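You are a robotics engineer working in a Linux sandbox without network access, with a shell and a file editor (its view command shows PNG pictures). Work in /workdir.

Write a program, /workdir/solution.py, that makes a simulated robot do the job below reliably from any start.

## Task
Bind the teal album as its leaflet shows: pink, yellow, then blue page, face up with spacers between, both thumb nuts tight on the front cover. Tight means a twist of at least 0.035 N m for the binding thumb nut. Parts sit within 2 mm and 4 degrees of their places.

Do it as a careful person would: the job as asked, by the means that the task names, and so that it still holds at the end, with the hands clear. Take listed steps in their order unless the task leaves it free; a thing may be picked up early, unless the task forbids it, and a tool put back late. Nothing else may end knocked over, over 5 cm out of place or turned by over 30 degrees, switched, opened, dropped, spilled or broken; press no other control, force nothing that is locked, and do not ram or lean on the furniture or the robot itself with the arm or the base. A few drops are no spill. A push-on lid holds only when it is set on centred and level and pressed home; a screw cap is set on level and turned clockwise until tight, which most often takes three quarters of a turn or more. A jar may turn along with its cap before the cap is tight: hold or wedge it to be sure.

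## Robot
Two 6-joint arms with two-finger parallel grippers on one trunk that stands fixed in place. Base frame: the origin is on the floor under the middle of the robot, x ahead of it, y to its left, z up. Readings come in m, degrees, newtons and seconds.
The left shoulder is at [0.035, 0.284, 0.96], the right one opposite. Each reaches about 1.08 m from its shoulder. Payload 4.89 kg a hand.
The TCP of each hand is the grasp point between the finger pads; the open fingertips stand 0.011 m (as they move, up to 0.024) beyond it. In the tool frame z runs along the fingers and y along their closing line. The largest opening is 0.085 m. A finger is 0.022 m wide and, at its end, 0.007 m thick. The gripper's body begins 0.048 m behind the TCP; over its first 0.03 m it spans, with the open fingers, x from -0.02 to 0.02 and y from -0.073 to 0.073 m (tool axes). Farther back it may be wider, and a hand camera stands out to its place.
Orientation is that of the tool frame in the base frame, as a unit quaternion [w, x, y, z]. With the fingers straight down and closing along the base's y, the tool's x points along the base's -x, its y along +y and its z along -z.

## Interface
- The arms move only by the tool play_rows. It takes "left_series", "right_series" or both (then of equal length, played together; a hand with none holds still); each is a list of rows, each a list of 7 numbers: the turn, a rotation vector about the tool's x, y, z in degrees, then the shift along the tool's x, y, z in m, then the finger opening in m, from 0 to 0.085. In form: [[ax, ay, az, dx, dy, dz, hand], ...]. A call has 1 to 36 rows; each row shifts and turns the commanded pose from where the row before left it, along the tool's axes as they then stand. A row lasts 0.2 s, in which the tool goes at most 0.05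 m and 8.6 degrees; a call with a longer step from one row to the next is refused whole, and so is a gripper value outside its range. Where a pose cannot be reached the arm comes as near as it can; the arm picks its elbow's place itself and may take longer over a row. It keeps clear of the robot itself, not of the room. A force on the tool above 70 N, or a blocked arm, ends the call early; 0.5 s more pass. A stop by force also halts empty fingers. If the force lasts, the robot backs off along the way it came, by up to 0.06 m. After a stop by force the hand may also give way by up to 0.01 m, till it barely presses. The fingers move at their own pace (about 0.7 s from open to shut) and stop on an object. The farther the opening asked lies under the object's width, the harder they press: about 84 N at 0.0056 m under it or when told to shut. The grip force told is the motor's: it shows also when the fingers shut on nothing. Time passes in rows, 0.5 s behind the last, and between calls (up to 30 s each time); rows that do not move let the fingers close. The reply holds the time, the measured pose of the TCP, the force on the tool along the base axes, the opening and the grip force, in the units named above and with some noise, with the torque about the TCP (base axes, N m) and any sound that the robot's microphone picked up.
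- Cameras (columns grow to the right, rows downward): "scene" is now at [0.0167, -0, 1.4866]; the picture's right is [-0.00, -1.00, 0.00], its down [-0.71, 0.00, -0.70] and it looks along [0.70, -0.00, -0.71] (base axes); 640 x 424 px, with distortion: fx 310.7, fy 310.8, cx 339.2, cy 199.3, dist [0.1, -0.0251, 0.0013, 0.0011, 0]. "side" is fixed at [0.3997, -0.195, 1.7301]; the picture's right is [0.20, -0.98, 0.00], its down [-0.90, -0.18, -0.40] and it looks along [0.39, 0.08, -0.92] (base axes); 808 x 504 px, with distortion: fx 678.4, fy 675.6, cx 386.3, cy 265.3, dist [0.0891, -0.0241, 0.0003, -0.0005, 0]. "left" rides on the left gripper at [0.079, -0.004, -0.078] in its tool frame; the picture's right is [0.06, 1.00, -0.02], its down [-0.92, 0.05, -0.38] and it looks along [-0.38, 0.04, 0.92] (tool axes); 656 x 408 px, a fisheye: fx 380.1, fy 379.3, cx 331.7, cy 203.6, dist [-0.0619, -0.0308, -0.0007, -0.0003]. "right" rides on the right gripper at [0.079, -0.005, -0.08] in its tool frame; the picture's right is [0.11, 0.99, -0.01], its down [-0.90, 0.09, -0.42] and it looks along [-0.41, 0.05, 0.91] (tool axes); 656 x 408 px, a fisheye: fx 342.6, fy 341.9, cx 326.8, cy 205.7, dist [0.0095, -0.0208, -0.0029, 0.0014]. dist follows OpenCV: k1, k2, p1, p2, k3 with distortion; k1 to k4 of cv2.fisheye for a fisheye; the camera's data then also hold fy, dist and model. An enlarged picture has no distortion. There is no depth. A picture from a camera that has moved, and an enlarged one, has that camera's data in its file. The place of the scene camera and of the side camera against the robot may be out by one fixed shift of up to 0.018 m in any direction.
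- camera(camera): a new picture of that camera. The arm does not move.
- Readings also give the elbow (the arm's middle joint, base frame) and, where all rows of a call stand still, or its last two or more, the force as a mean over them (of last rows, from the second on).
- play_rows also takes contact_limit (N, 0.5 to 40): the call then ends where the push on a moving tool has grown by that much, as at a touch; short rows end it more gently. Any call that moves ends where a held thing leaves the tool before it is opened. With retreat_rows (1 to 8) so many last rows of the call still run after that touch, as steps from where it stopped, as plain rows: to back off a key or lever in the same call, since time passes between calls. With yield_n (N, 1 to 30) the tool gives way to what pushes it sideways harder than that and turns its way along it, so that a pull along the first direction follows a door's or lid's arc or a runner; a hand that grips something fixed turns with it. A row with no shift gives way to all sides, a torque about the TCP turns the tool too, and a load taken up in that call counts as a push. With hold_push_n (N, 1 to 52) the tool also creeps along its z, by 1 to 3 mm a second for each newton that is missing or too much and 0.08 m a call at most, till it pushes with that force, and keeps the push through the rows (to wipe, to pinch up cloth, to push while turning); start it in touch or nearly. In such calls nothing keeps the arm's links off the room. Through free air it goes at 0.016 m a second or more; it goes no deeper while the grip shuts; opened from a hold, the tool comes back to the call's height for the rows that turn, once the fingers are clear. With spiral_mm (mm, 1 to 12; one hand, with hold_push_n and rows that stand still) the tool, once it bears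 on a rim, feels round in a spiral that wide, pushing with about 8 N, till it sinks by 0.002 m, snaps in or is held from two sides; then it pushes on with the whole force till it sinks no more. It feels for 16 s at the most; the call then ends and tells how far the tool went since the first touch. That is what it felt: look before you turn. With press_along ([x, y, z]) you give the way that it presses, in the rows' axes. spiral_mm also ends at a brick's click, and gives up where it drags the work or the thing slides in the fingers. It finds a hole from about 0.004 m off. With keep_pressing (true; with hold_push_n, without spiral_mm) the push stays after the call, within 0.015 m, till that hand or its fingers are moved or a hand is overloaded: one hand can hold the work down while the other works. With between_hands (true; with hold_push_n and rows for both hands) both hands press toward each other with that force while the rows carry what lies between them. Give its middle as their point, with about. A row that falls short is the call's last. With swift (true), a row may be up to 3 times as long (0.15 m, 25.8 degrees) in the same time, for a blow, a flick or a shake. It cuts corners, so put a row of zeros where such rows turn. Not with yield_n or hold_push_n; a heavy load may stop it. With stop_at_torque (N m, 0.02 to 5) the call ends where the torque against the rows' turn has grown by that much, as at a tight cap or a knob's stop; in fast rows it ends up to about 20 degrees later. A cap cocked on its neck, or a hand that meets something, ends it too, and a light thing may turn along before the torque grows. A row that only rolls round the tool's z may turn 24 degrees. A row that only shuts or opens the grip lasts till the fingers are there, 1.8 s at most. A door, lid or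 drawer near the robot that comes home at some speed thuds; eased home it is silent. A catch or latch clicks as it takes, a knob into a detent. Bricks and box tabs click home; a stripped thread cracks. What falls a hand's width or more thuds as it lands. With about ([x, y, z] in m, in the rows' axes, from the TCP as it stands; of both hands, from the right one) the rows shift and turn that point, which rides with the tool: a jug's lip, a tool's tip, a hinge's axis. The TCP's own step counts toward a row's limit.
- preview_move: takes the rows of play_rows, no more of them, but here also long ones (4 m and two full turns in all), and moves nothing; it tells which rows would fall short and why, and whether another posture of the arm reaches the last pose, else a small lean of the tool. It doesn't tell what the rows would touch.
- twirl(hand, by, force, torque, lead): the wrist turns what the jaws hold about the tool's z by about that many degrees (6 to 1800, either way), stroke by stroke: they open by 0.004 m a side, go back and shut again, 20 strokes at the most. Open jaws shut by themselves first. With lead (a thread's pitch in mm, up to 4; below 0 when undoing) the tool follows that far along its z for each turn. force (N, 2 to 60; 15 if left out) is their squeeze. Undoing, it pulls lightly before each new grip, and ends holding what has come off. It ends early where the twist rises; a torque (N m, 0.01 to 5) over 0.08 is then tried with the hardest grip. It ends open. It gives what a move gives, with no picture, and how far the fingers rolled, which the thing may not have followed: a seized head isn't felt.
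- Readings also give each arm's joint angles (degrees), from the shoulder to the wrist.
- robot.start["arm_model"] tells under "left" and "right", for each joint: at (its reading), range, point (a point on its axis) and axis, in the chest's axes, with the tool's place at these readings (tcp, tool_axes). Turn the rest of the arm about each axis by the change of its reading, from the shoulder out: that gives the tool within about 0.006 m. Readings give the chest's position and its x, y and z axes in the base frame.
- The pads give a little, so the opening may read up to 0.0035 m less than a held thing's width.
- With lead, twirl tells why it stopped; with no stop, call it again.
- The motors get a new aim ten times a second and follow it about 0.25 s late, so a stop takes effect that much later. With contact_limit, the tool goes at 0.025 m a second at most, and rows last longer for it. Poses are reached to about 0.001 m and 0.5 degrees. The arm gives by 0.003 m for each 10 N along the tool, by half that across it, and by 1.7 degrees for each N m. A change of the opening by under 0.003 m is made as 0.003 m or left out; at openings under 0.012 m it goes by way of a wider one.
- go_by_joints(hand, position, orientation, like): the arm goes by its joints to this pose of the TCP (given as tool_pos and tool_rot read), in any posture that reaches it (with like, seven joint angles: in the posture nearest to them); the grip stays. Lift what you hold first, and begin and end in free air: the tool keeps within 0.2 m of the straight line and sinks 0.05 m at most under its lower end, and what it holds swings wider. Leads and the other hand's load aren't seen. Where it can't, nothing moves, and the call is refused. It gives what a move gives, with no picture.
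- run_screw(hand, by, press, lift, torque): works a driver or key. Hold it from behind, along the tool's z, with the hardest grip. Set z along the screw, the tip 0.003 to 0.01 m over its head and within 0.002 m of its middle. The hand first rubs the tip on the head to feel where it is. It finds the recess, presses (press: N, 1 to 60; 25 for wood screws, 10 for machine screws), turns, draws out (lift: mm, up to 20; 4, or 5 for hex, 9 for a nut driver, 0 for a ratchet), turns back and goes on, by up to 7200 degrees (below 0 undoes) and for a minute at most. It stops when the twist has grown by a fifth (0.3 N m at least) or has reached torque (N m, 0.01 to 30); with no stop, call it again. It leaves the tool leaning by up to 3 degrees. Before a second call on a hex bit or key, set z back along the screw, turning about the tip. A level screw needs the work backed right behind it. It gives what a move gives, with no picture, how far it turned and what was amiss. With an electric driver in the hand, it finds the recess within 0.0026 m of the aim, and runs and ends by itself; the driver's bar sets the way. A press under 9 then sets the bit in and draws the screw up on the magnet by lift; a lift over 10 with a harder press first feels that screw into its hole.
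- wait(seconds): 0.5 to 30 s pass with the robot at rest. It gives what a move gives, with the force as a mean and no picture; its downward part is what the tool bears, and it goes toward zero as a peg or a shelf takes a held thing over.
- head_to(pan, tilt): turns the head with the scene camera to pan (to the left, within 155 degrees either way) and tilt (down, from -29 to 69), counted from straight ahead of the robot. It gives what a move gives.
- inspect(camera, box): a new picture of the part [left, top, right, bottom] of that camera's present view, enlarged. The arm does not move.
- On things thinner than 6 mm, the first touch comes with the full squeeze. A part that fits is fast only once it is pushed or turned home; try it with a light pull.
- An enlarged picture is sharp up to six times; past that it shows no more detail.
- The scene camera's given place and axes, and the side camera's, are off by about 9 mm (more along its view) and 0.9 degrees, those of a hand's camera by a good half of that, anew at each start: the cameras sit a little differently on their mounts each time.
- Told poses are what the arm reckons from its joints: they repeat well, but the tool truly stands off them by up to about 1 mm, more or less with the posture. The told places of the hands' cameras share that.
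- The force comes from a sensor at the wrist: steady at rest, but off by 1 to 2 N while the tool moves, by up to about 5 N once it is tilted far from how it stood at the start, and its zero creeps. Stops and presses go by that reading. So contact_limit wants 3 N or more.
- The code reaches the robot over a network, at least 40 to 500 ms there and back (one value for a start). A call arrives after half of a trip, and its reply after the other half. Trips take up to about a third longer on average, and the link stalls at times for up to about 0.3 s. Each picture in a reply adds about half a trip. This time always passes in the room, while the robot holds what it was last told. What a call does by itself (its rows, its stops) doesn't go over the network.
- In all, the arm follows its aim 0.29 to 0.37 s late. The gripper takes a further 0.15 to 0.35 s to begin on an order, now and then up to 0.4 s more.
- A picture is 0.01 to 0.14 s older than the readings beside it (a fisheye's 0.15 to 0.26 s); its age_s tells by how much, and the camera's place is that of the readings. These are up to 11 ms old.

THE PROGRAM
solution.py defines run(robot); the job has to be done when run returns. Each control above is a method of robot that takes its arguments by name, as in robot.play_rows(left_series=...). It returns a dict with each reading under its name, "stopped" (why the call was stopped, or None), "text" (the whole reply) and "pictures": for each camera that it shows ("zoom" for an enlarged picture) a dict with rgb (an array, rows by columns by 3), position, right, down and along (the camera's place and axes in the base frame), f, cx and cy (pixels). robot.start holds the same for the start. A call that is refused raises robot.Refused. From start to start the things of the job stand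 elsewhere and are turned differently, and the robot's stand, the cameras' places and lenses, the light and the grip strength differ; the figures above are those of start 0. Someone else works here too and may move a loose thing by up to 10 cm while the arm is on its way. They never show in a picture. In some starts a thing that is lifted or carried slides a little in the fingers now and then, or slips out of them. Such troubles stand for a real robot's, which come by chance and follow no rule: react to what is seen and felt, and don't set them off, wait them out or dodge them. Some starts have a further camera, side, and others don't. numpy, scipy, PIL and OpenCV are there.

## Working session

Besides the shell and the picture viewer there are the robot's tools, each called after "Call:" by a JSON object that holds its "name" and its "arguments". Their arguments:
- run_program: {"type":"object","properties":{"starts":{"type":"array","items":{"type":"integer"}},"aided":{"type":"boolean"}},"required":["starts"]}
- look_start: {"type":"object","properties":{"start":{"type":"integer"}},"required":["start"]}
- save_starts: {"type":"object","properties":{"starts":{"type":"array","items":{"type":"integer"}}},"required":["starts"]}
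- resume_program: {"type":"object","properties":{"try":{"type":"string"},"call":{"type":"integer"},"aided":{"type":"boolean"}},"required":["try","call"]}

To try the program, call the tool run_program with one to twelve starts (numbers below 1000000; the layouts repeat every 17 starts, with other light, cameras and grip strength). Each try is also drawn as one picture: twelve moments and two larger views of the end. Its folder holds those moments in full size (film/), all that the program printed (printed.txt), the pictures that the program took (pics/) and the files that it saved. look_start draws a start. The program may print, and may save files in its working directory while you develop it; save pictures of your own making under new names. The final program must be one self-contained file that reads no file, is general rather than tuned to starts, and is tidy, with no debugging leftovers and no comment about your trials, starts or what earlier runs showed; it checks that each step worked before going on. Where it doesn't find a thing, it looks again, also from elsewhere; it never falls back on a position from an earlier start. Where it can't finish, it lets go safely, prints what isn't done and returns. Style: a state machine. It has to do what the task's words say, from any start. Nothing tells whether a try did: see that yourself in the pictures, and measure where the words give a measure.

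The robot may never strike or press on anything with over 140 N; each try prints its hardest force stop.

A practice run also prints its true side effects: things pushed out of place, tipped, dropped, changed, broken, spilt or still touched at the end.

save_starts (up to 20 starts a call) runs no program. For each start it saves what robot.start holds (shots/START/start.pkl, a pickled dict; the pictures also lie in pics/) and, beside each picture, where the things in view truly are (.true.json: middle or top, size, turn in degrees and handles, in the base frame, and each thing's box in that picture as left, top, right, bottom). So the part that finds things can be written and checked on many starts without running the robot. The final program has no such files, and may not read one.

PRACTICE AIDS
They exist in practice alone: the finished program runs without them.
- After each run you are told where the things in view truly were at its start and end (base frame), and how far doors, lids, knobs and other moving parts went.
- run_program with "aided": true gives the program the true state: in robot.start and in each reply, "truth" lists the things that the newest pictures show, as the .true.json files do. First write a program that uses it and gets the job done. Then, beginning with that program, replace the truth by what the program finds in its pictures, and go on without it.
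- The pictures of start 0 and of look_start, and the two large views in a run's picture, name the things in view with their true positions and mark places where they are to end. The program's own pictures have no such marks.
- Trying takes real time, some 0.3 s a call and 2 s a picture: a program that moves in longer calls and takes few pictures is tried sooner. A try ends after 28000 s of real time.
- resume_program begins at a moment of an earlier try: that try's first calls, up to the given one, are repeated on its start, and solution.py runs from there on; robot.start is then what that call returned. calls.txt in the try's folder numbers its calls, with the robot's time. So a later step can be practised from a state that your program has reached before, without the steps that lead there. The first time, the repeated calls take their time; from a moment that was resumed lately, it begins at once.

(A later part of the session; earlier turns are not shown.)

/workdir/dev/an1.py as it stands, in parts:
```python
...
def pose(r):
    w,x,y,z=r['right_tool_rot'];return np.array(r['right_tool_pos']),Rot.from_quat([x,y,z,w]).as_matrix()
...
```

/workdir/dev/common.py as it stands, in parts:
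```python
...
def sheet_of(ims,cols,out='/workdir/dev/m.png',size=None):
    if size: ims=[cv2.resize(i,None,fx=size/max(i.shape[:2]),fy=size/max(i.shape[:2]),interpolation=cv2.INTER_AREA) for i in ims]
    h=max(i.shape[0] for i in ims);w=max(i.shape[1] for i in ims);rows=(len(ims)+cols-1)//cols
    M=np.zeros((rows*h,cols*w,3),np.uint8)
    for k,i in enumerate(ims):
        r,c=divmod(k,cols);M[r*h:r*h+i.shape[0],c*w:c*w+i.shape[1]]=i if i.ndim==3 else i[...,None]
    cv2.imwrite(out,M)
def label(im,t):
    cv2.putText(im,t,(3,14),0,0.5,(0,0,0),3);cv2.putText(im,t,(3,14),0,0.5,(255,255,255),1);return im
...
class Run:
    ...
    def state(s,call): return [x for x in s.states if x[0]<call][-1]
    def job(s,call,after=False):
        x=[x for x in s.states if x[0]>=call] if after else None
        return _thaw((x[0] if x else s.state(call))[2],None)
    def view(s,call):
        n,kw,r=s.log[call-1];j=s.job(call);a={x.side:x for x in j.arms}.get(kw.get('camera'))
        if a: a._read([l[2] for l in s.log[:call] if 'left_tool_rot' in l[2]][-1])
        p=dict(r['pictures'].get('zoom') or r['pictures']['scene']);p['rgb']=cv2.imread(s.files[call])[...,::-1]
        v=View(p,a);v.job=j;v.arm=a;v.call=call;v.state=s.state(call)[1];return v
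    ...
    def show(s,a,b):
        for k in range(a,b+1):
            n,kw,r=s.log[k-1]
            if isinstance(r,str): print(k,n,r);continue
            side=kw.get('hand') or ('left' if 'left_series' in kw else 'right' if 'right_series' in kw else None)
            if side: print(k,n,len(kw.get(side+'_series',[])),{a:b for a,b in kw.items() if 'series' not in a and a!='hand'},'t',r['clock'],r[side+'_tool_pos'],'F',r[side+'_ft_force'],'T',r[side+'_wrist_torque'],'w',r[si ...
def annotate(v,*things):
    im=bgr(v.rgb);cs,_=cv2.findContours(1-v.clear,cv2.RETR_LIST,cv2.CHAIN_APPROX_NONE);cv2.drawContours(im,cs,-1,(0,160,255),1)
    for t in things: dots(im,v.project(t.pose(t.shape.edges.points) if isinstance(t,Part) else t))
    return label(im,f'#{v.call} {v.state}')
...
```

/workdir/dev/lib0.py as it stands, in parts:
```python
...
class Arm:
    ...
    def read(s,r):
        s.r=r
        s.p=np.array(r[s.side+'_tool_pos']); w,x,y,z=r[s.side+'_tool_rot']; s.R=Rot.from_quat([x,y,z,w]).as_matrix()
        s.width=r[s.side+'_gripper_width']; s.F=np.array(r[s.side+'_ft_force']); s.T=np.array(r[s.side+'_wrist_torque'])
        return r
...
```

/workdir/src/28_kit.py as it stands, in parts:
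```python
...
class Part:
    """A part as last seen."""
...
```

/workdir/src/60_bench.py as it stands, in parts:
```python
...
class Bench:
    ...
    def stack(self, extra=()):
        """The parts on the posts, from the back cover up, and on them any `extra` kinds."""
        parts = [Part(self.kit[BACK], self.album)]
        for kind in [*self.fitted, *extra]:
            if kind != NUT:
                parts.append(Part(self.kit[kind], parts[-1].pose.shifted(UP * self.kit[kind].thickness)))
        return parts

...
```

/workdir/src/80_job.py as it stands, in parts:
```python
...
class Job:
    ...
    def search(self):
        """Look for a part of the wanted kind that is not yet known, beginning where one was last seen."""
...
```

View /workdir/dev/m.png

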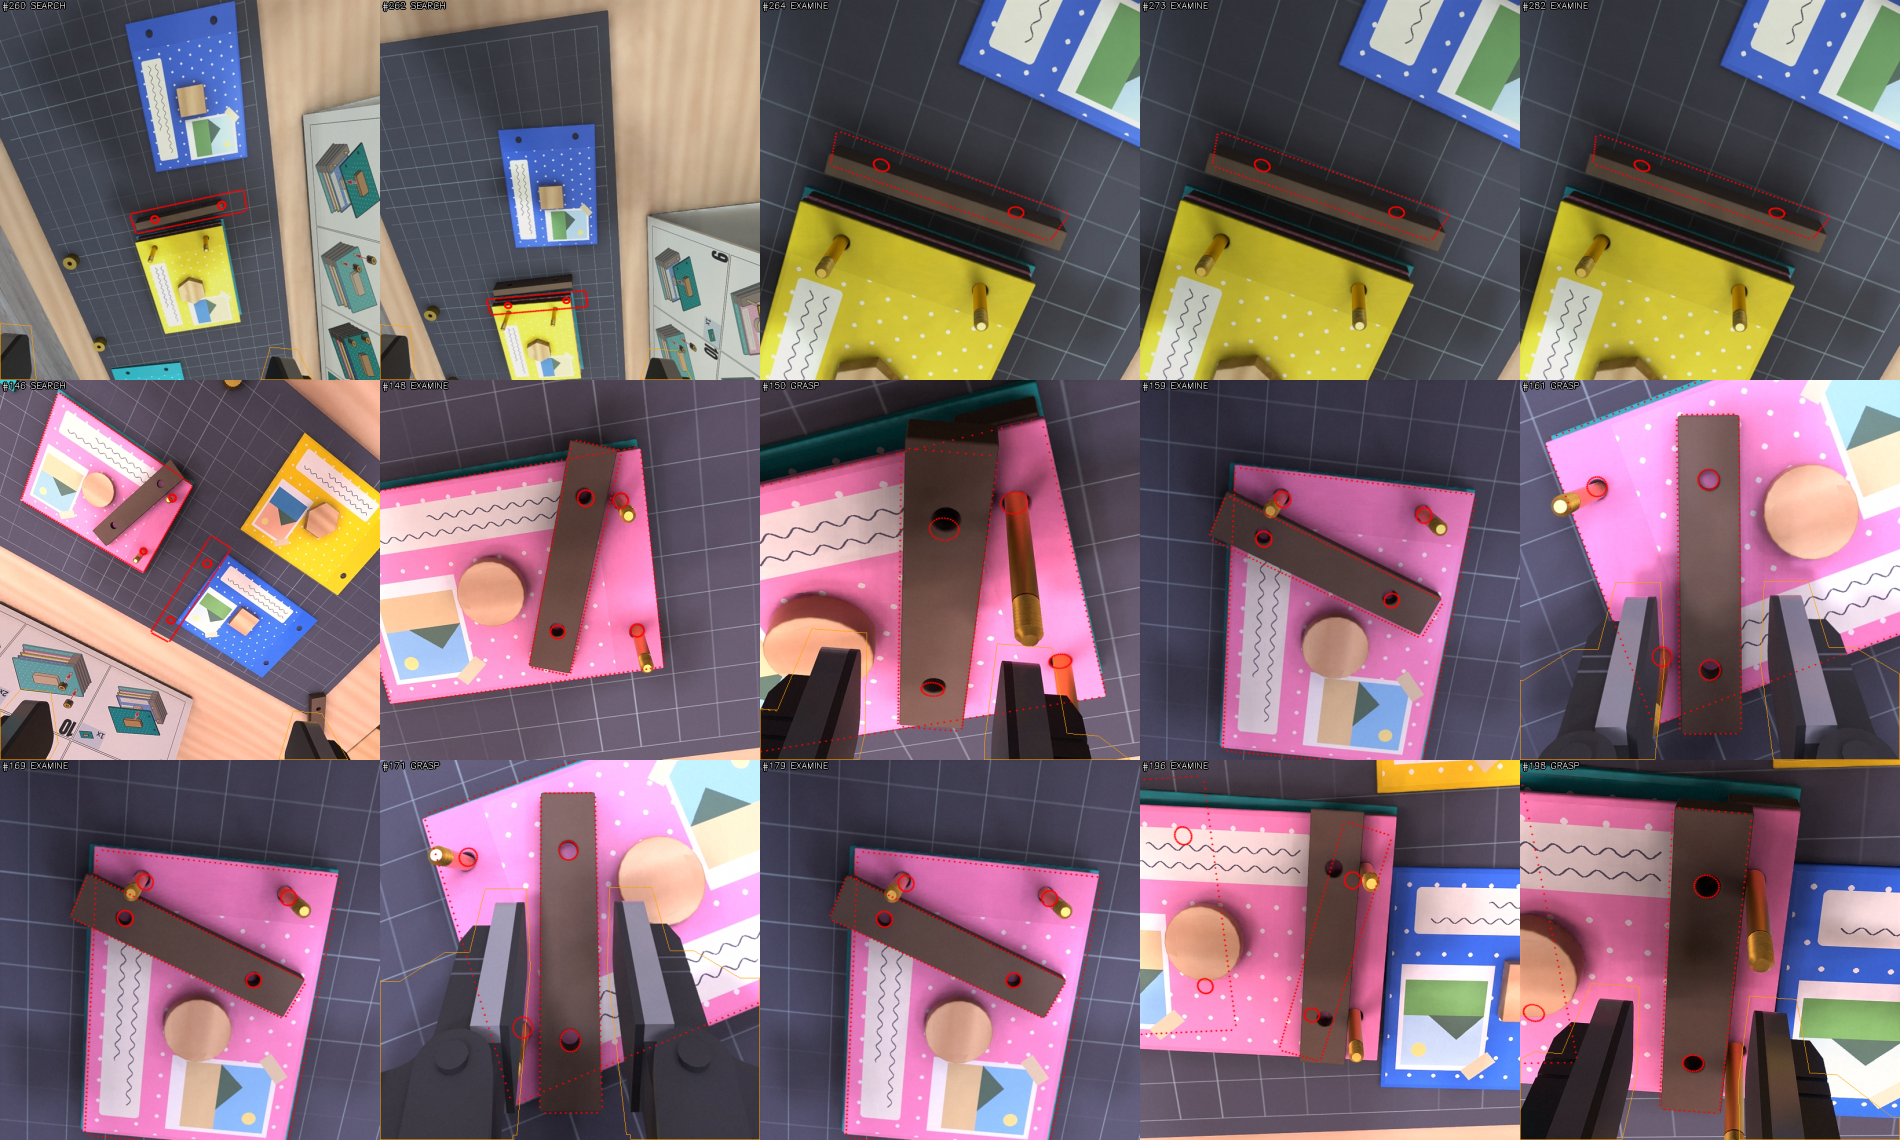

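```bash
cd /workdir/dev; sed -n '/DROP 5\/6/,/took a twist/p' ../runs/026_start1/notes.txt | grep -vE "RECOVER|CHOOSE|SCREW|stopped in" | cut -c1-140; echo;  sed -n '/DROP 4\/5/,/took a twist/p' ../runs/026_start14/notes.txt | grep -vE "RECOVER|CHOOSE|SCREW|stopped in" | cut -c1-100; grep -c STAND_UP ../runs/026_*/notes.txt | tr '\n' ' '; python3 - <<'E'
from common import *
import re
r=Run('026_start13'); r.show(153,154); print(r.job(155).part.pose.p, r.job(155).part.pose.tilt, r.job(155).bench.stack()[-1].pose.p)
ims=[]
for name,pat,n in (('026_start1','DROP 5/6',1),('026_start14','DROP 4/5',1),('026_start12','DROP 1/7',3)):
    r=Run(name); t=open(r.dir+'/notes.txt').read(); c0=int(re.search(pat+r'\n#(\d+)',t)[1])
    vs=[c for c in sorted(r.files) if c>c0]
    more=[c for c in vs[n:] if r.state(c)[1] in('EXAMINE','ALIGN')][:{'1':7,'4':1,'2':1}[name[-1]]]
    for c in vs[:n]+more:
        v=r.view(c); j=r.job(c,True)
        ims.append(label(annotate(v,Part(j.shape,v.tool@j.hold) if j.hold else j.part),' '*14+name))
sheet_of(ims,5,size=380)
E
```

```text
   > ALIGN, thumb nut: INJECTED DROP 5/6
#364 t989 cpu90 SEARCH thumb nut left w23.9 F[ 0.01 -0.17  0.06]
   > SEARCH, thumb nut: it is nowhere to be seen
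#373 t1034 cpu120 EXAMINE thumb nut left w85.1 F[0.54 0.19 0.49]
#376 t1049 cpu121 GRASP thumb nut right w85.1 F[-0.15  0.47  0.62]
#384 t1066 cpu121 ALIGN thumb nut right w15.1 F[-0.1 -0.1 -0.2] hold [ 0.3 -0.3 15.8] tilt 0.2
#386 t1069 cpu122 MOUNT thumb nut right w15.1 F[-0.36  0.64  1.1 ] hold [ 0.2  0.1 16. ] tilt 0.2 album [672.  136.5 748.3] -40.5
   > MOUNT, thumb nut: it did not go over the tip
#399 t1107 cpu122 TUG thumb nut right w15.1 F[-0.15  0.03  1.76] hold [ 0.2  0.1 16. ] tilt 0.0
#401 t1109 cpu122 ALIGN thumb nut right w15.1 F[-0.2  0.8 -0.3] hold [ 0.2  0.1 16. ] tilt 0.0
#403 t1112 cpu122 MOUNT thumb nut right w15.1 F[-0.25  0.57  0.4 ] hold [ 0.1  0.1 16.1] tilt 0.0 album [671.6 136.7 748.3] -40.5
   > MOUNT, thumb nut: it did not go over the tip
#416 t1150 cpu123 TUG thumb nut right w15.1 F[-0.09  0.52  2.03] hold [ 0.1  0.1 16.1] tilt 0.0
#418 t1151 cpu123 ALIGN thumb nut right w15.1 F[-0.2  0.9  0.1] hold [ 0.1  0.1 16.1] tilt 0.0
#420 t1154 cpu123 MOUNT thumb nut right w15.1 F[-0.07  0.71  0.31] hold [ 0.1  0.  16. ] tilt 0.0 album [671.3 136.5 748.3] -40.5
   > MOUNT, thumb nut: it did not go over the tip
#433 t1192 cpu123 TUG thumb nut right w15.1 F[-0.03 -0.12  2.16] hold [ 0.1  0.  16. ] tilt 0.0
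#435 t1194 cpu124 ALIGN thumb nut right w15.1 F[0.  0.5 0.1] hold [ 0.1  0.  16. ] tilt 0.0
#435 t1194 cpu124 SET_DOWN thumb nut right w15.1 F[0.  0.5 0.1] hold [ 0.1  0.  16. ] tilt 0.0
#439 t1212 cpu127 EXAMINE thumb nut right w23.9 F[-0.6  0.6  0.4]
#442 t1227 cpu128 GRASP thumb nut left w85.1 F[ 0.42 -0.44  0.19]
#450 t1244 cpu128 ALIGN thumb nut left w15.1 F[0.  0.2 0.2] hold [ 0.1 -0.3 15.8] tilt 0.1
#452 t1247 cpu129 MOUNT thumb nut left w15.1 F[ 0.37 -0.12  0.19] hold [ 0.5  0.2 15.7] tilt 0.2 album [670.9 135.7 748.3] -40.5
#466 t1280 cpu129 TIGHTEN thumb nut left w23.9 F[ 0.3 -0.3  0.6]
#570 t1577 cpu131 TIGHTEN thumb nut left w23.9 F[ 0.  -0.4  0.7]
   > Thumb nut 1 took a twist of 0.14 N m.

   > ALIGN, thumb nut: INJECTED DROP 4/5
#480 t1198 cpu131 SEARCH thumb nut right w25.0 F[ 0.19 -0.73 -1.33]
   > SEARCH, thumb nut: it is nowhere to be seen
#505 t1292 cpu173 SEARCH thumb nut right w84.8 F[ 0.57 -0.1  -1.36]
#511 t1315 cpu195 EXAMINE thumb nut right w84.8 F[ 0.43  0.08 -0.87]
#513 t1326 cpu195 GRASP thumb nut right w84.8 F[ 0.21 -0.05 -0.93]
#521 t1341 cpu196 ALIGN thumb nut right w15.7 F[-0.6 -0.1 -1.2] hold [ 0.1 -0.4 15.5] tilt 0.2
#523 t1343 cpu196 MOUNT thumb nut right w15.7 F[ 0.57 -0.48 -1.46] hold [ 0.3  0.1 15.4] tilt 0.2 al
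#599 t1582 cpu197 TIGHTEN thumb nut right w24.0 F[-0.1 -0.6 -0.7]
   > Thumb nut 2 took a twist of 0.20 N m.
../runs/026_start0/notes.txt:0 ../runs/026_start1/notes.txt:0 ../runs/026_start11/notes.txt:0 ../runs/026_start12/notes.txt:0 ../runs/026_start13/notes.txt:1 ../runs/026_start14/notes.txt:0 ../runs/026_start15/notes.txt:0 ../runs/026_start19/notes.txt:0 ../runs/026_start21/notes.txt:0 ../runs/026_start3/notes.txt:0 ../runs/026_start7/notes.txt:0 ../runs/026_start9/notes.txt:0 153 play_rows 4 {} t 346.8 [0.6512, -0.0884, 0.7971] F [-0.4, 0.3, 0.3] T [-0.08, -0.06, -0.01] w 0.0258 0.1 
154 play_rows 11 {'contact_limit': 4} t 349.7 [0.6519, -0.0881, 0.7879] F [0.2, 1.0, 0.2] T [-0.1, -0.01, -0.03] w 0.0258 0.2 stopped in row 11 (right hand): the force on the tool change
[ 0.6632 -0.083   0.7646] 0.0 [ 0.652  -0.062   0.7577]
```

View /workdir/dev/m.png

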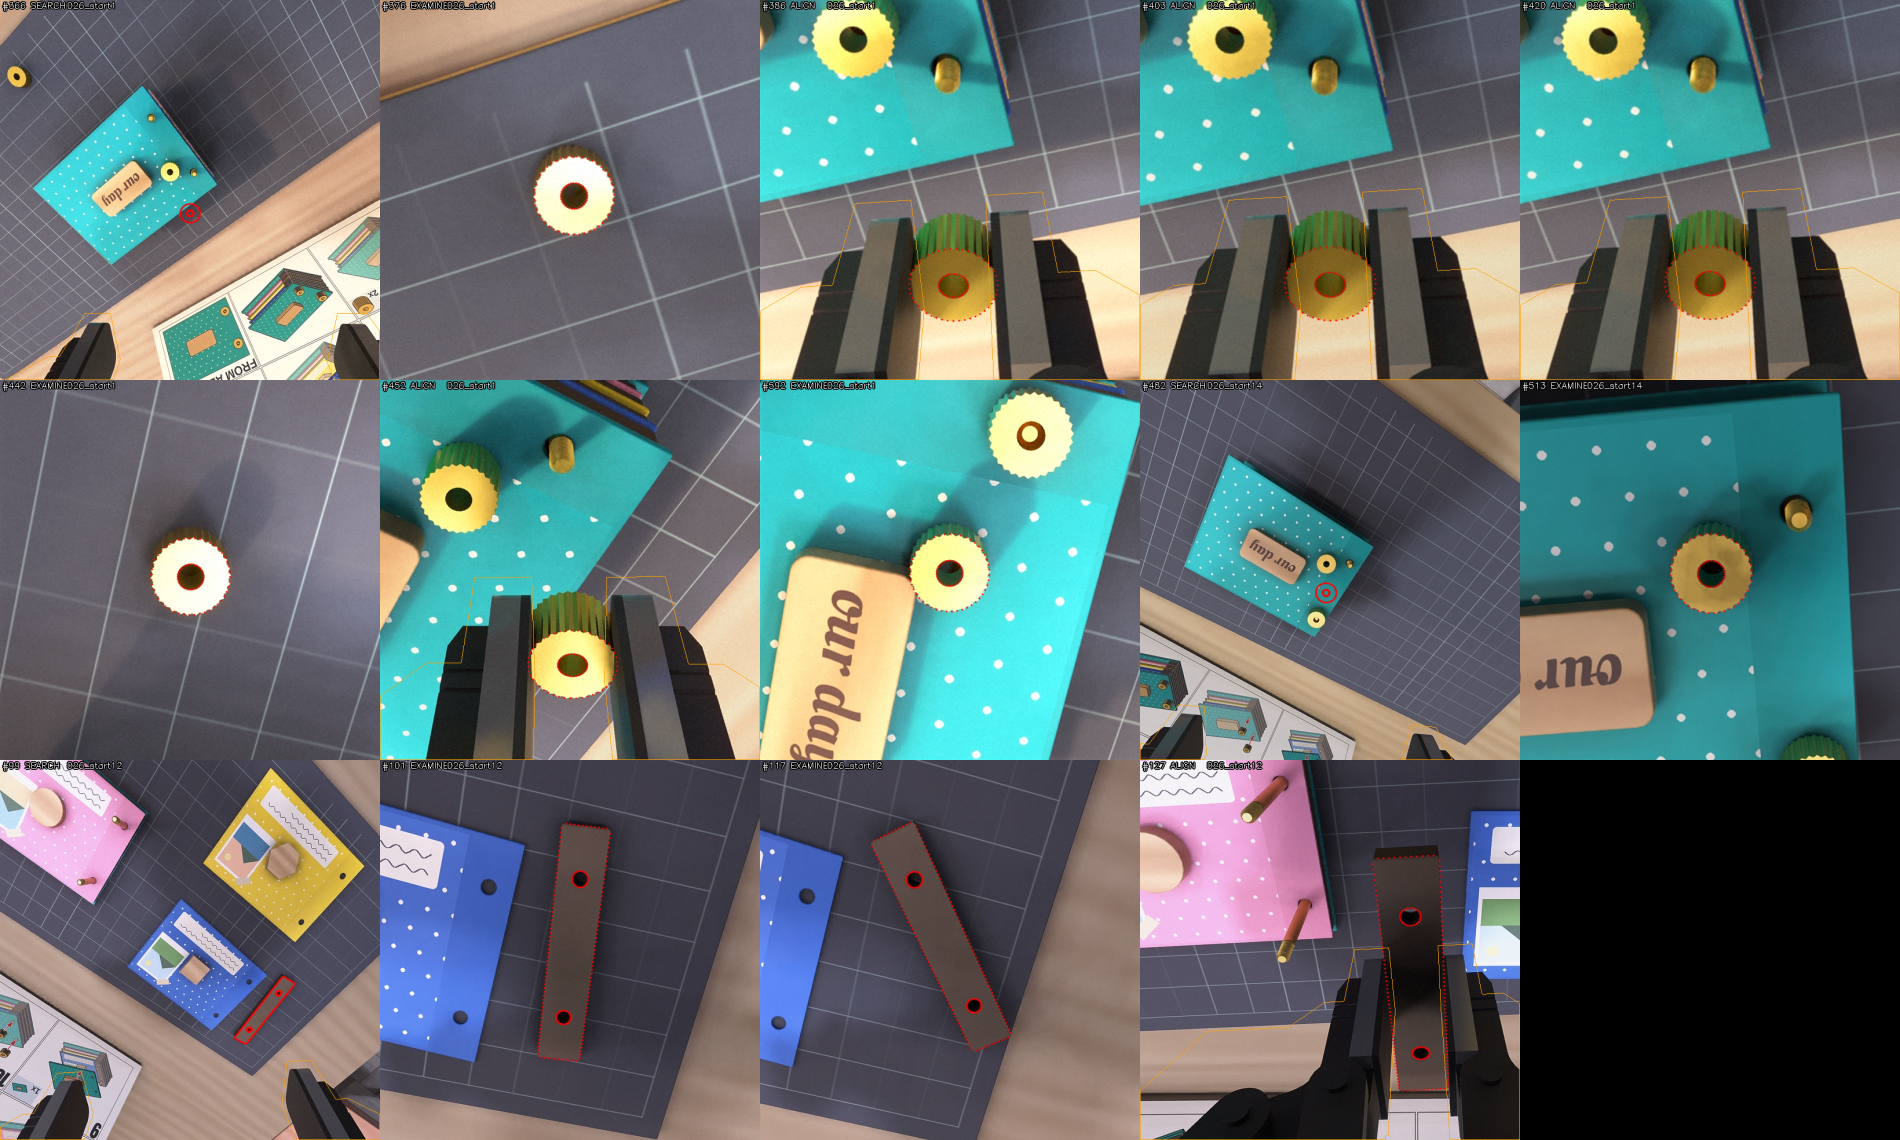

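```bash
cd /workdir && wc -l src/*.py && cat dev/build.sh && cat src/00_head.py src/10_geometry.py src/20_view.py
```

```text
    36 src/00_head.py
    88 src/10_geometry.py
    94 src/20_view.py
   118 src/25_fit.py
    84 src/28_kit.py
   377 src/30_detect.py
   135 src/35_calib.py
   236 src/50_arm.py
   330 src/60_bench.py
   675 src/80_job.py
  2173 total
#!/bin/bash
# build.sh [final] | build.sh resume RUN CALL [experiment.py]
cd /workdir; cat src/*.py > solution.py
[ "$1" = final ] || cat dev/tail.py >> solution.py
if [ "$1" = resume ]; then python3 - "$2" "$3" >> solution.py <<'P'
import sys,pickle,base64,zlib
s=[s for s in pickle.load(open(f'/workdir/runs/{sys.argv[1]}/log.pkl','rb'))['states'] if s[0]==int(sys.argv[2])][-1]
print('_RESUME =',repr((s[1],base64.b64encode(zlib.compress(s[2])).decode())))
P
[ -n "$4" ] && cat "$4" >> solution.py; fi
python3 -m py_compile solution.py && wc solution.py; rm -rf __pycache__
import colorsys
import copy
import itertools
from collections import namedtuple
from enum import Enum, auto

import cv2
import numpy as np
from scipy import ndimage
from scipy.optimize import least_squares
from scipy.spatial import ConvexHull, cKDTree
from scipy.spatial.transform import Rotation

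UP = np.array([0.0, 0.0, 1.0])
MAX_OPENING = 0.085
MAX_ROWS = 36

BACK, FRONT, SPACER, NUT = "back cover", "front cover", "spacer", "thumb nut"
PINK, YELLOW, BLUE = "pink page", "yellow page", "blue page"
STEPS = (SPACER, PINK, SPACER, YELLOW, SPACER, BLUE, SPACER, FRONT, NUT, NUT)
HUES = {YELLOW: (40, 80), FRONT: (155, 204), BLUE: (204, 250), PINK: (280, 358)}
COVER_AREA = 0.012
MAT_THICKNESS = 0.006
MAT_TINT = np.array([0.96, 0.97, 1.07])
LEAFLET_LEAN = 24
APPROACH = 0.028
HOVER = 0.004
PASSING_HEIGHT = 0.064
GIVE = 0.00045
RELEASE = 0.009
LEAST_DEPTH = 0.003
NO_WAY = 100
LEVEL_FREEDOM = (0.01, 6, 0.005, 1e-5)
TIGHT = 0.035
SEATING_TWIST = 0.048
STOP_TWIST = 0.088


# ---------------------------------------------------------------- geometry

def unit(v):
    v = np.asarray(v, float)
    return v / np.linalg.norm(v, axis=-1, keepdims=True)


def norm(v):
    return np.linalg.norm(v, axis=-1)


def bearing(v):
    return np.degrees(np.arctan2(v[1], v[0]))


def level(degrees):
    """The horizontal unit vector with this bearing."""
    return np.array([np.cos(np.radians(degrees)), np.sin(np.radians(degrees)), 0.0])


def angle_between(a, b):
    return np.degrees(np.arccos(np.clip(unit(a) @ unit(b), -1, 1)))


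def turn(axis, degrees):
    return Rotation.from_rotvec(unit(axis) * degrees, degrees=True).as_matrix()


def swing(a, b):
    """The smallest rotation that takes direction a to direction b."""
    axis = np.cross(a, b)
    return np.eye(3) if norm(axis) < 1e-9 else turn(axis, angle_between(a, b))


def pointing_down(heading):
    """Tool axes with the fingers down and the hand camera toward this bearing."""
    x = level(heading)
    return np.column_stack([x, np.cross(x, UP), -UP])


def box_corners(low, high):
    return np.array(list(itertools.product(*zip(low, high))), float)


class Pose:
    """A rigid transform: R holds the axes as columns, p is the origin."""

    def __init__(self, R=None, p=(0, 0, 0)):
        self.R = np.eye(3) if R is None else np.array(R, float)
        self.p = np.array(p, float)

    @staticmethod
    def from_vector(v):
        return Pose(Rotation.from_rotvec(v[:3]).as_matrix(), v[3:6])

    def __matmul__(self, other):
        return Pose(self.R @ other.R, self(other.p))

    def __call__(self, points):
        return np.asarray(points, float) @ self.R.T + self.p

    def inverse(self):
        return Pose(self.R.T, -self.R.T @ self.p)

    def shifted(self, by):
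        return Pose(self.R, self.p + by)

    def at_height(self, z):
        return Pose(self.R, [self.p[0], self.p[1], z])

    def levelled(self):
        return Pose(swing(self.R[:, 2], UP) @ self.R, self.p)

    def angle_to(self, other):
        return np.degrees(Rotation.from_matrix(self.R.T @ other.R).magnitude())

    @property
    def tilt(self):
        return angle_between(self.R[:, 2], UP)

    @property
    def yaw(self):
        return bearing(self.R[:, 0])


HALF_TURN = Pose(turn(UP, 180))


# ---------------------------------------------------------------- pictures

class View:
    """A picture with its camera. A hand camera's view also knows its arm."""

    def __init__(self, picture, arm=None):
        self.rgb = np.asarray(picture["rgb"], np.float32)
        axes = np.column_stack([picture["right"], picture["down"], picture["along"]])
        self.told = Pose(Rotation.from_matrix(axes).as_matrix(), picture["position"])
        self.focal = np.array([picture["f"], picture.get("fy", picture["f"])], float)
        self.centre = np.array([picture["cx"], picture["cy"]], float)
        self.model = picture.get("model")
        self.dist = picture.get("dist")
        self.size = np.array(self.rgb.shape[1::-1])
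        self.clear = np.ones(self.rgb.shape[:2], np.uint8)
        self.pose = self.told
        self.tool = None
        self.cast = np.ones(3)
        if arm is not None:
            self.recalibrated(arm)
            self._mask_fingers(arm.width)

    def recalibrated(self, arm):
        self.pose = self.told @ arm.camera_error
        self.tool = self.told @ arm.camera_told.inverse()
        self.cast = arm.colour_cast
        return self

    def _mask_fingers(self, width):
        for corners in finger_hulls(width):
            outline = cv2.convexHull(np.clip(self.project(self.tool(corners)), -2e4, 2e4).astype(np.int32))
            cv2.fillConvexPoly(self.clear, outline, 0)

    def without_thin_lines(self):
        view = copy.copy(self)
        view.rgb = cv2.morphologyEx(self.rgb, cv2.MORPH_OPEN, np.ones((5, 5), np.uint8))
        return view

    def pixels(self, local):
        """Pixels of points that are given in the camera's own axes."""
        xy = local[..., :2] / np.maximum(local[..., 2:], 1e-4)
        r = np.maximum(norm(xy), 1e-9)[..., None]
        if self.model == "fisheye":
            a = np.arctan(r)
            xy = xy / r * a * (1 + sum(k * a ** (2 * i + 2) for i, k in enumerate(self.dist)))
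        elif self.dist is not None:
            r2 = np.minimum(r * r, 2.5)
            xy = xy * (1 + self.dist[0] * r2 + self.dist[1] * r2 * r2)
        return xy * self.focal + self.centre

    def project(self, points):
        return self.pixels((np.asarray(points, float) - self.pose.p) @ self.pose.R)

    def rays(self, pixels):
        """Directions in the base frame, for any picture but a whole fisheye's."""
        seen = (np.asarray(pixels, float) - self.centre) / self.focal
        xy = seen
        if self.dist is not None:
            for _ in range(8):
                r2 = norm(xy)[..., None] ** 2
                xy = seen / (1 + self.dist[0] * r2 + self.dist[1] * r2 * r2)
        return unit(np.concatenate([xy, np.ones_like(xy[..., :1])], -1)) @ self.pose.R.T

    def on_level(self, pixels, z):
        rays = self.rays(pixels)
        return self.pose.p + rays * (z - self.pose.p[2]) / rays[..., 2:]

    def sample(self, points):
        """Colours at a 2-D array of points, and whether each point is in clear view."""
        px = self.project(points).astype(np.float32)
        colours = cv2.remap(self.rgb, px, None, cv2.INTER_LINEAR, borderMode=cv2.BORDER_REPLICATE)
        return colours, cv2.remap(self.clear, px, None, cv2.INTER_NEAREST) > 0

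    def pixel_size(self, point):
        return norm(np.asarray(point) - self.pose.p) / self.focal[0]


class Plan:
    """A view redrawn as seen straight onto the x-y plane of a frame."""

    def __init__(self, view, frame, half_size, step):
        self.view, self.frame, self.step = view, frame, step
        self.half = np.round(np.broadcast_to(half_size, 2) / step).astype(int)
        grid = np.stack(np.meshgrid(*(np.arange(2 * n + 1) for n in self.half)), -1)
        self.rgb, self.clear = view.sample(self.points(grid))

    def points(self, pixels):
        xy = (np.asarray(pixels, float) - self.half) * self.step
        return self.frame(np.concatenate([xy, np.zeros_like(xy[..., :1])], -1))

    def pixels(self, points):
        return self.frame.inverse()(points)[..., :2] / self.step + self.half
```

```bash
cd /workdir && cat src/25_fit.py src/28_kit.py
```

```text
# ---------------------------------------------------------------- fitting outlines to pictures

class Edges:
    """Points along the rim of a face, each with the direction that leaves the face.
    Depending on the light, a rounded rim may show up to `bevel` off its true place."""

    def __init__(self, points, normals, bevel=0.0):
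        self.points, self.normals = np.array(points, float), np.array(normals, float)
        self.bevel = np.broadcast_to(bevel, len(points))

    @staticmethod
    def circle(centre, radius, count=32, hole=False):
        spokes = np.array([level(360 * k / count) for k in range(count)])
        return Edges(centre + radius * spokes, -spokes if hole else spokes)

    @staticmethod
    def polygon(corners, spacing=0.002, bevel=0.0):
        """Corners go anticlockwise."""
        points, normals = [], []
        for a, b in zip(corners, np.roll(corners, -1, 0)):
            for t in np.linspace(0, 1, int(norm(b - a) / spacing) + 2)[1:-1]:
                points.append(a + t * (b - a))
                normals.append(unit(np.cross(b - a, UP)))
        return Edges(points, normals, bevel)

    @staticmethod
    def rectangle(x_low, x_high, width, z=0.0, **options):
        y = width / 2
        return Edges.polygon(np.array([(x_low, -y, z), (x_high, -y, z), (x_high, y, z), (x_low, y, z)]), **options)

    def __add__(self, other):
        return Edges(np.vstack([self.points, other.points]), np.vstack([self.normals, other.normals]),
                     np.append(self.bevel, other.bevel))


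def trace_edges(view, edges, pose, reach, share=0.35):
    """Walk off the face at each edge point and find the first clear change of colour.

    Returns how far along its normal each change lies (nan for none), and which points are in view."""
    points, normals = pose(edges.points), edges.normals @ pose.R.T
    pixel = view.pixel_size(points.mean(0))
    reach = max(reach, 2.5 * pixel) + 2 * pixel
    offsets = np.arange(-reach, reach, pixel / 2)
    walk = points[:, None] + offsets[:, None] * normals[:, None]
    aside = np.cross(normals, pose.R[:, 2])[:, None] * pixel
    samples = [view.sample(walk + k * aside) for k in (-1, 0, 1)]
    colours = np.sqrt(np.mean([c for c, _ in samples], 0) + 8)
    seen = samples[1][1].all(1)
    slope = norm(ndimage.gaussian_filter1d(colours, 1.5, axis=1, order=1, mode="nearest"))
    least = np.maximum(share * slope.max(1, keepdims=True), max(0.05, 4 * np.percentile(slope, 30)))
    peaks = (slope[:, 1:-1] >= slope[:, :-2]) & (slope[:, 1:-1] > slope[:, 2:]) & (slope[:, 1:-1] > least)
    peaks[:, :2] = peaks[:, -2:] = False
    rows, first = np.arange(len(points)), peaks.argmax(1) + 1
    before, top, after = (slope[rows, first + k] for k in (-1, 0, 1))
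    exact = offsets[first] + pixel / 4 * (after - before) / np.maximum(2 * top - before - after, 1e-6)
    return np.where(peaks.any(1) & seen, exact, np.nan), seen


def fit_edges(views, edges, pose, freedom, reaches=(0.003, 0.0015, 0.0007), share=0.35):
    """Move a pose until its edges lie on those in the pictures.

    freedom: how far the pose is expected to be off, as (tilt, turn in degrees; sideways, height in m)."""
    tilt, spin, side, height = freedom
    spread = np.array([*np.radians([tilt, tilt, spin]), side, side, height])
    middle = pose(edges.points.mean(0))

    def moved(x):
        R = Rotation.from_rotvec(x[:3] * spread[:3]).as_matrix()
        return Pose(R @ pose.R, middle + R @ (pose.p - middle) + x[3:6] * spread[3:])

    x = np.zeros(7)
    for reach in reaches:
        now, marks = moved(x), []
        for view in views:
            offsets, _ = trace_edges(view, edges, now, reach, share)
            hit = np.isfinite(offsets)
            points, normals = edges.points[hit], edges.normals[hit]
            along = view.project(now(points + 1e-4 * np.cross(normals, UP))) - view.project(now(points))
            marks.append((view, points, edges.bevel[hit, None] * normals,
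                          view.project(now(points + offsets[hit, None] * normals)), unit(along)[:, ::-1] * (1, -1)))

        def gaps(x):
            at = moved(x)
            return np.concatenate([((v.project(at(p + x[6] * b)) - px) * n).sum(1) for v, p, b, px, n in marks])

        for _ in range(6):
            gap = gaps(x)
            if len(gap) < 8:
                return moved(x)
            slopes = np.column_stack([(gaps(x + 1e-3 * e) - gap) / 1e-3 for e in np.eye(7)])
            width = max(1.0, 2.5 * np.median(np.abs(gap)))
            weighted = slopes.T / (1 + (gap / width) ** 2) ** 2 / (2 * width) ** 2
            x = x - np.linalg.solve(weighted @ slopes + np.eye(7), weighted @ gap + x)
    return moved(x)


def edge_support(view, edges, pose, tolerance=0.0004, share=0.35):
    """The share of the edge points in view that lie on an edge, and the share that is in view."""
    tolerance = max(tolerance, 1.2 * view.pixel_size(pose.p))
    offsets, seen = trace_edges(view, edges, pose, 2 * tolerance, share)
    return np.sum(np.abs(offsets) < tolerance) / max(seen.sum(), 1), seen.mean()


def fit_rectangle(views, frame, size, reaches, share=0.35):
    """Adjust the middle, turn and size of a level rectangle at a known height to the pictures."""
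    for reach in reaches:
        edges = Edges.rectangle(-size[0] / 2, size[0] / 2, size[1], spacing=size[0] / 100)
        sides = edges.normals @ np.array([level(a) for a in (0, 90, 180, 270)]).T > 0.9
        effects = np.tile(np.column_stack([sides, np.cross(edges.points, edges.normals)[:, 2]]), (len(views), 1))
        offsets = np.concatenate([trace_edges(view, edges, frame, reach, share)[0] for view in views])
        hit = np.isfinite(offsets)
        x = least_squares(lambda x: np.r_[effects[hit] @ x - offsets[hit], 0.01 * x] / (0.2 * reach),
                          np.zeros(5), loss="cauchy").x
        frame = frame @ Pose(turn(UP, np.degrees(x[4])), [*(x[:2] - x[2:4]) / 2, 0])
        size = size + x[:2] + x[2:4]
    return frame, size


# ---------------------------------------------------------------- the kit

class Shape:
    """One kind of part. Its frame lies on its top face, midway between its holes, with z up,
    y through both holes and x away from the album's spine. `grips` lists the bearings in that
    frame along which the jaws can close on its handle, with the handle's width there."""

    def __init__(self, kind, thickness, low, high, outline, holes, hole_radius, handle, grips, knob=None):
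        self.kind, self.thickness = kind, thickness
        self.low, self.high = np.array(low), np.array(high)
        self.outline, self.knob = outline, knob
        self.holes, self.hole_radius = np.array(holes, float), hole_radius
        self.rims = [Edges.circle(hole, hole_radius, hole=True) for hole in self.holes]
        self.edges = sum(self.rims, outline)
        self.handle, self.grips = np.array(handle, float), grips
        self.handle_height = self.handle[2] or thickness
        self.middle = np.append((self.low + self.high) / 2, 0)
        self.corners = box_corners((*low, -thickness), (*high, 0))


class Kit:
    """The proportions of the album's parts, at the size that the cover is measured to have."""

    def __init__(self, cover_length):
        mm = self.mm = cover_length / 132
        self.pitch, self.post_height, self.thread_length, self.tip_radius = np.array([56, 50, 9, 1.52]) * mm
        holes = np.array([(0, -28, 0), (0, 28, 0)]) * mm
        self.tips = holes + self.post_height * UP
        knob = np.array([58, 0, 8]) * mm

        def sheet(kind, length, width, thickness, knob_edges, grips):
            low, high = np.array([-10, -width / 2]) * mm, np.array([length - 10, width / 2]) * mm
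            return Shape(kind, thickness * mm, low, high, Edges.rectangle(low[0], high[0], width * mm), holes,
                         3 * mm, knob, [(a, w * mm) for a, w in grips], knob_edges)

        def block(length, width):
            return Edges.rectangle(knob[0] - length / 2 * mm, knob[0] + length / 2 * mm, width * mm, knob[2])

        hexagon = Edges.polygon(knob + 15.8 * mm * np.array([level(a) for a in range(0, 360, 60)]))
        any_way = range(0, 180, 10)
        shapes = [
            sheet(PINK, 127, 94, 2, Edges.circle(knob, 13.8 * mm), [(a, 27.6) for a in any_way]),
            sheet(YELLOW, 127, 94, 2, hexagon, [(a, 27.4) for a in (30, 90, 150)]),
            sheet(BLUE, 127, 94, 2, block(24, 24), [(0, 24), (90, 24)]),
            sheet(FRONT, 132, 100, 3, block(52, 26), [(0, 52), (90, 26)]),
            sheet(BACK, 132, 100, 3, None, []),
            Shape(SPACER, 8 * mm, (-9 * mm, -47 * mm), (9 * mm, 47 * mm),
                  Edges.rectangle(-9 * mm, 9 * mm, 94 * mm, spacing=0.0015, bevel=0.0003),
                  holes, 3 * mm, (0, 0, 0), [(0, 18 * mm)]),
            Shape(NUT, 11 * mm, (-8 * mm, -8 * mm), (8 * mm, 8 * mm), Edges.circle(np.zeros(3), 7.9 * mm, 47),
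                  [(0, 0, 0)], 2.6 * mm, (0, 0, 0), [(a, 16 * mm) for a in any_way]),
        ]
        self.shapes = {shape.kind: shape for shape in shapes}

    def __getitem__(self, kind):
        return self.shapes[kind]


class Part:
    """A part as last seen."""

    def __init__(self, shape, pose, score=1.0):
        self.shape, self.pose, self.score = shape, pose, score

    @property
    def kind(self):
        return self.shape.kind

    @property
    def middle(self):
        return self.pose(self.shape.middle)

    @property
    def toppled(self):
        return self.pose.tilt > 75

    def is_same(self, other):
        return other is not None and self.kind == other.kind and norm((self.middle - other.middle)[:2]) < 0.011

    def levelled(self):
        pose = self.pose.levelled()
        return Part(self.shape, pose.shifted(self.middle - pose(self.shape.middle)), self.score)
```

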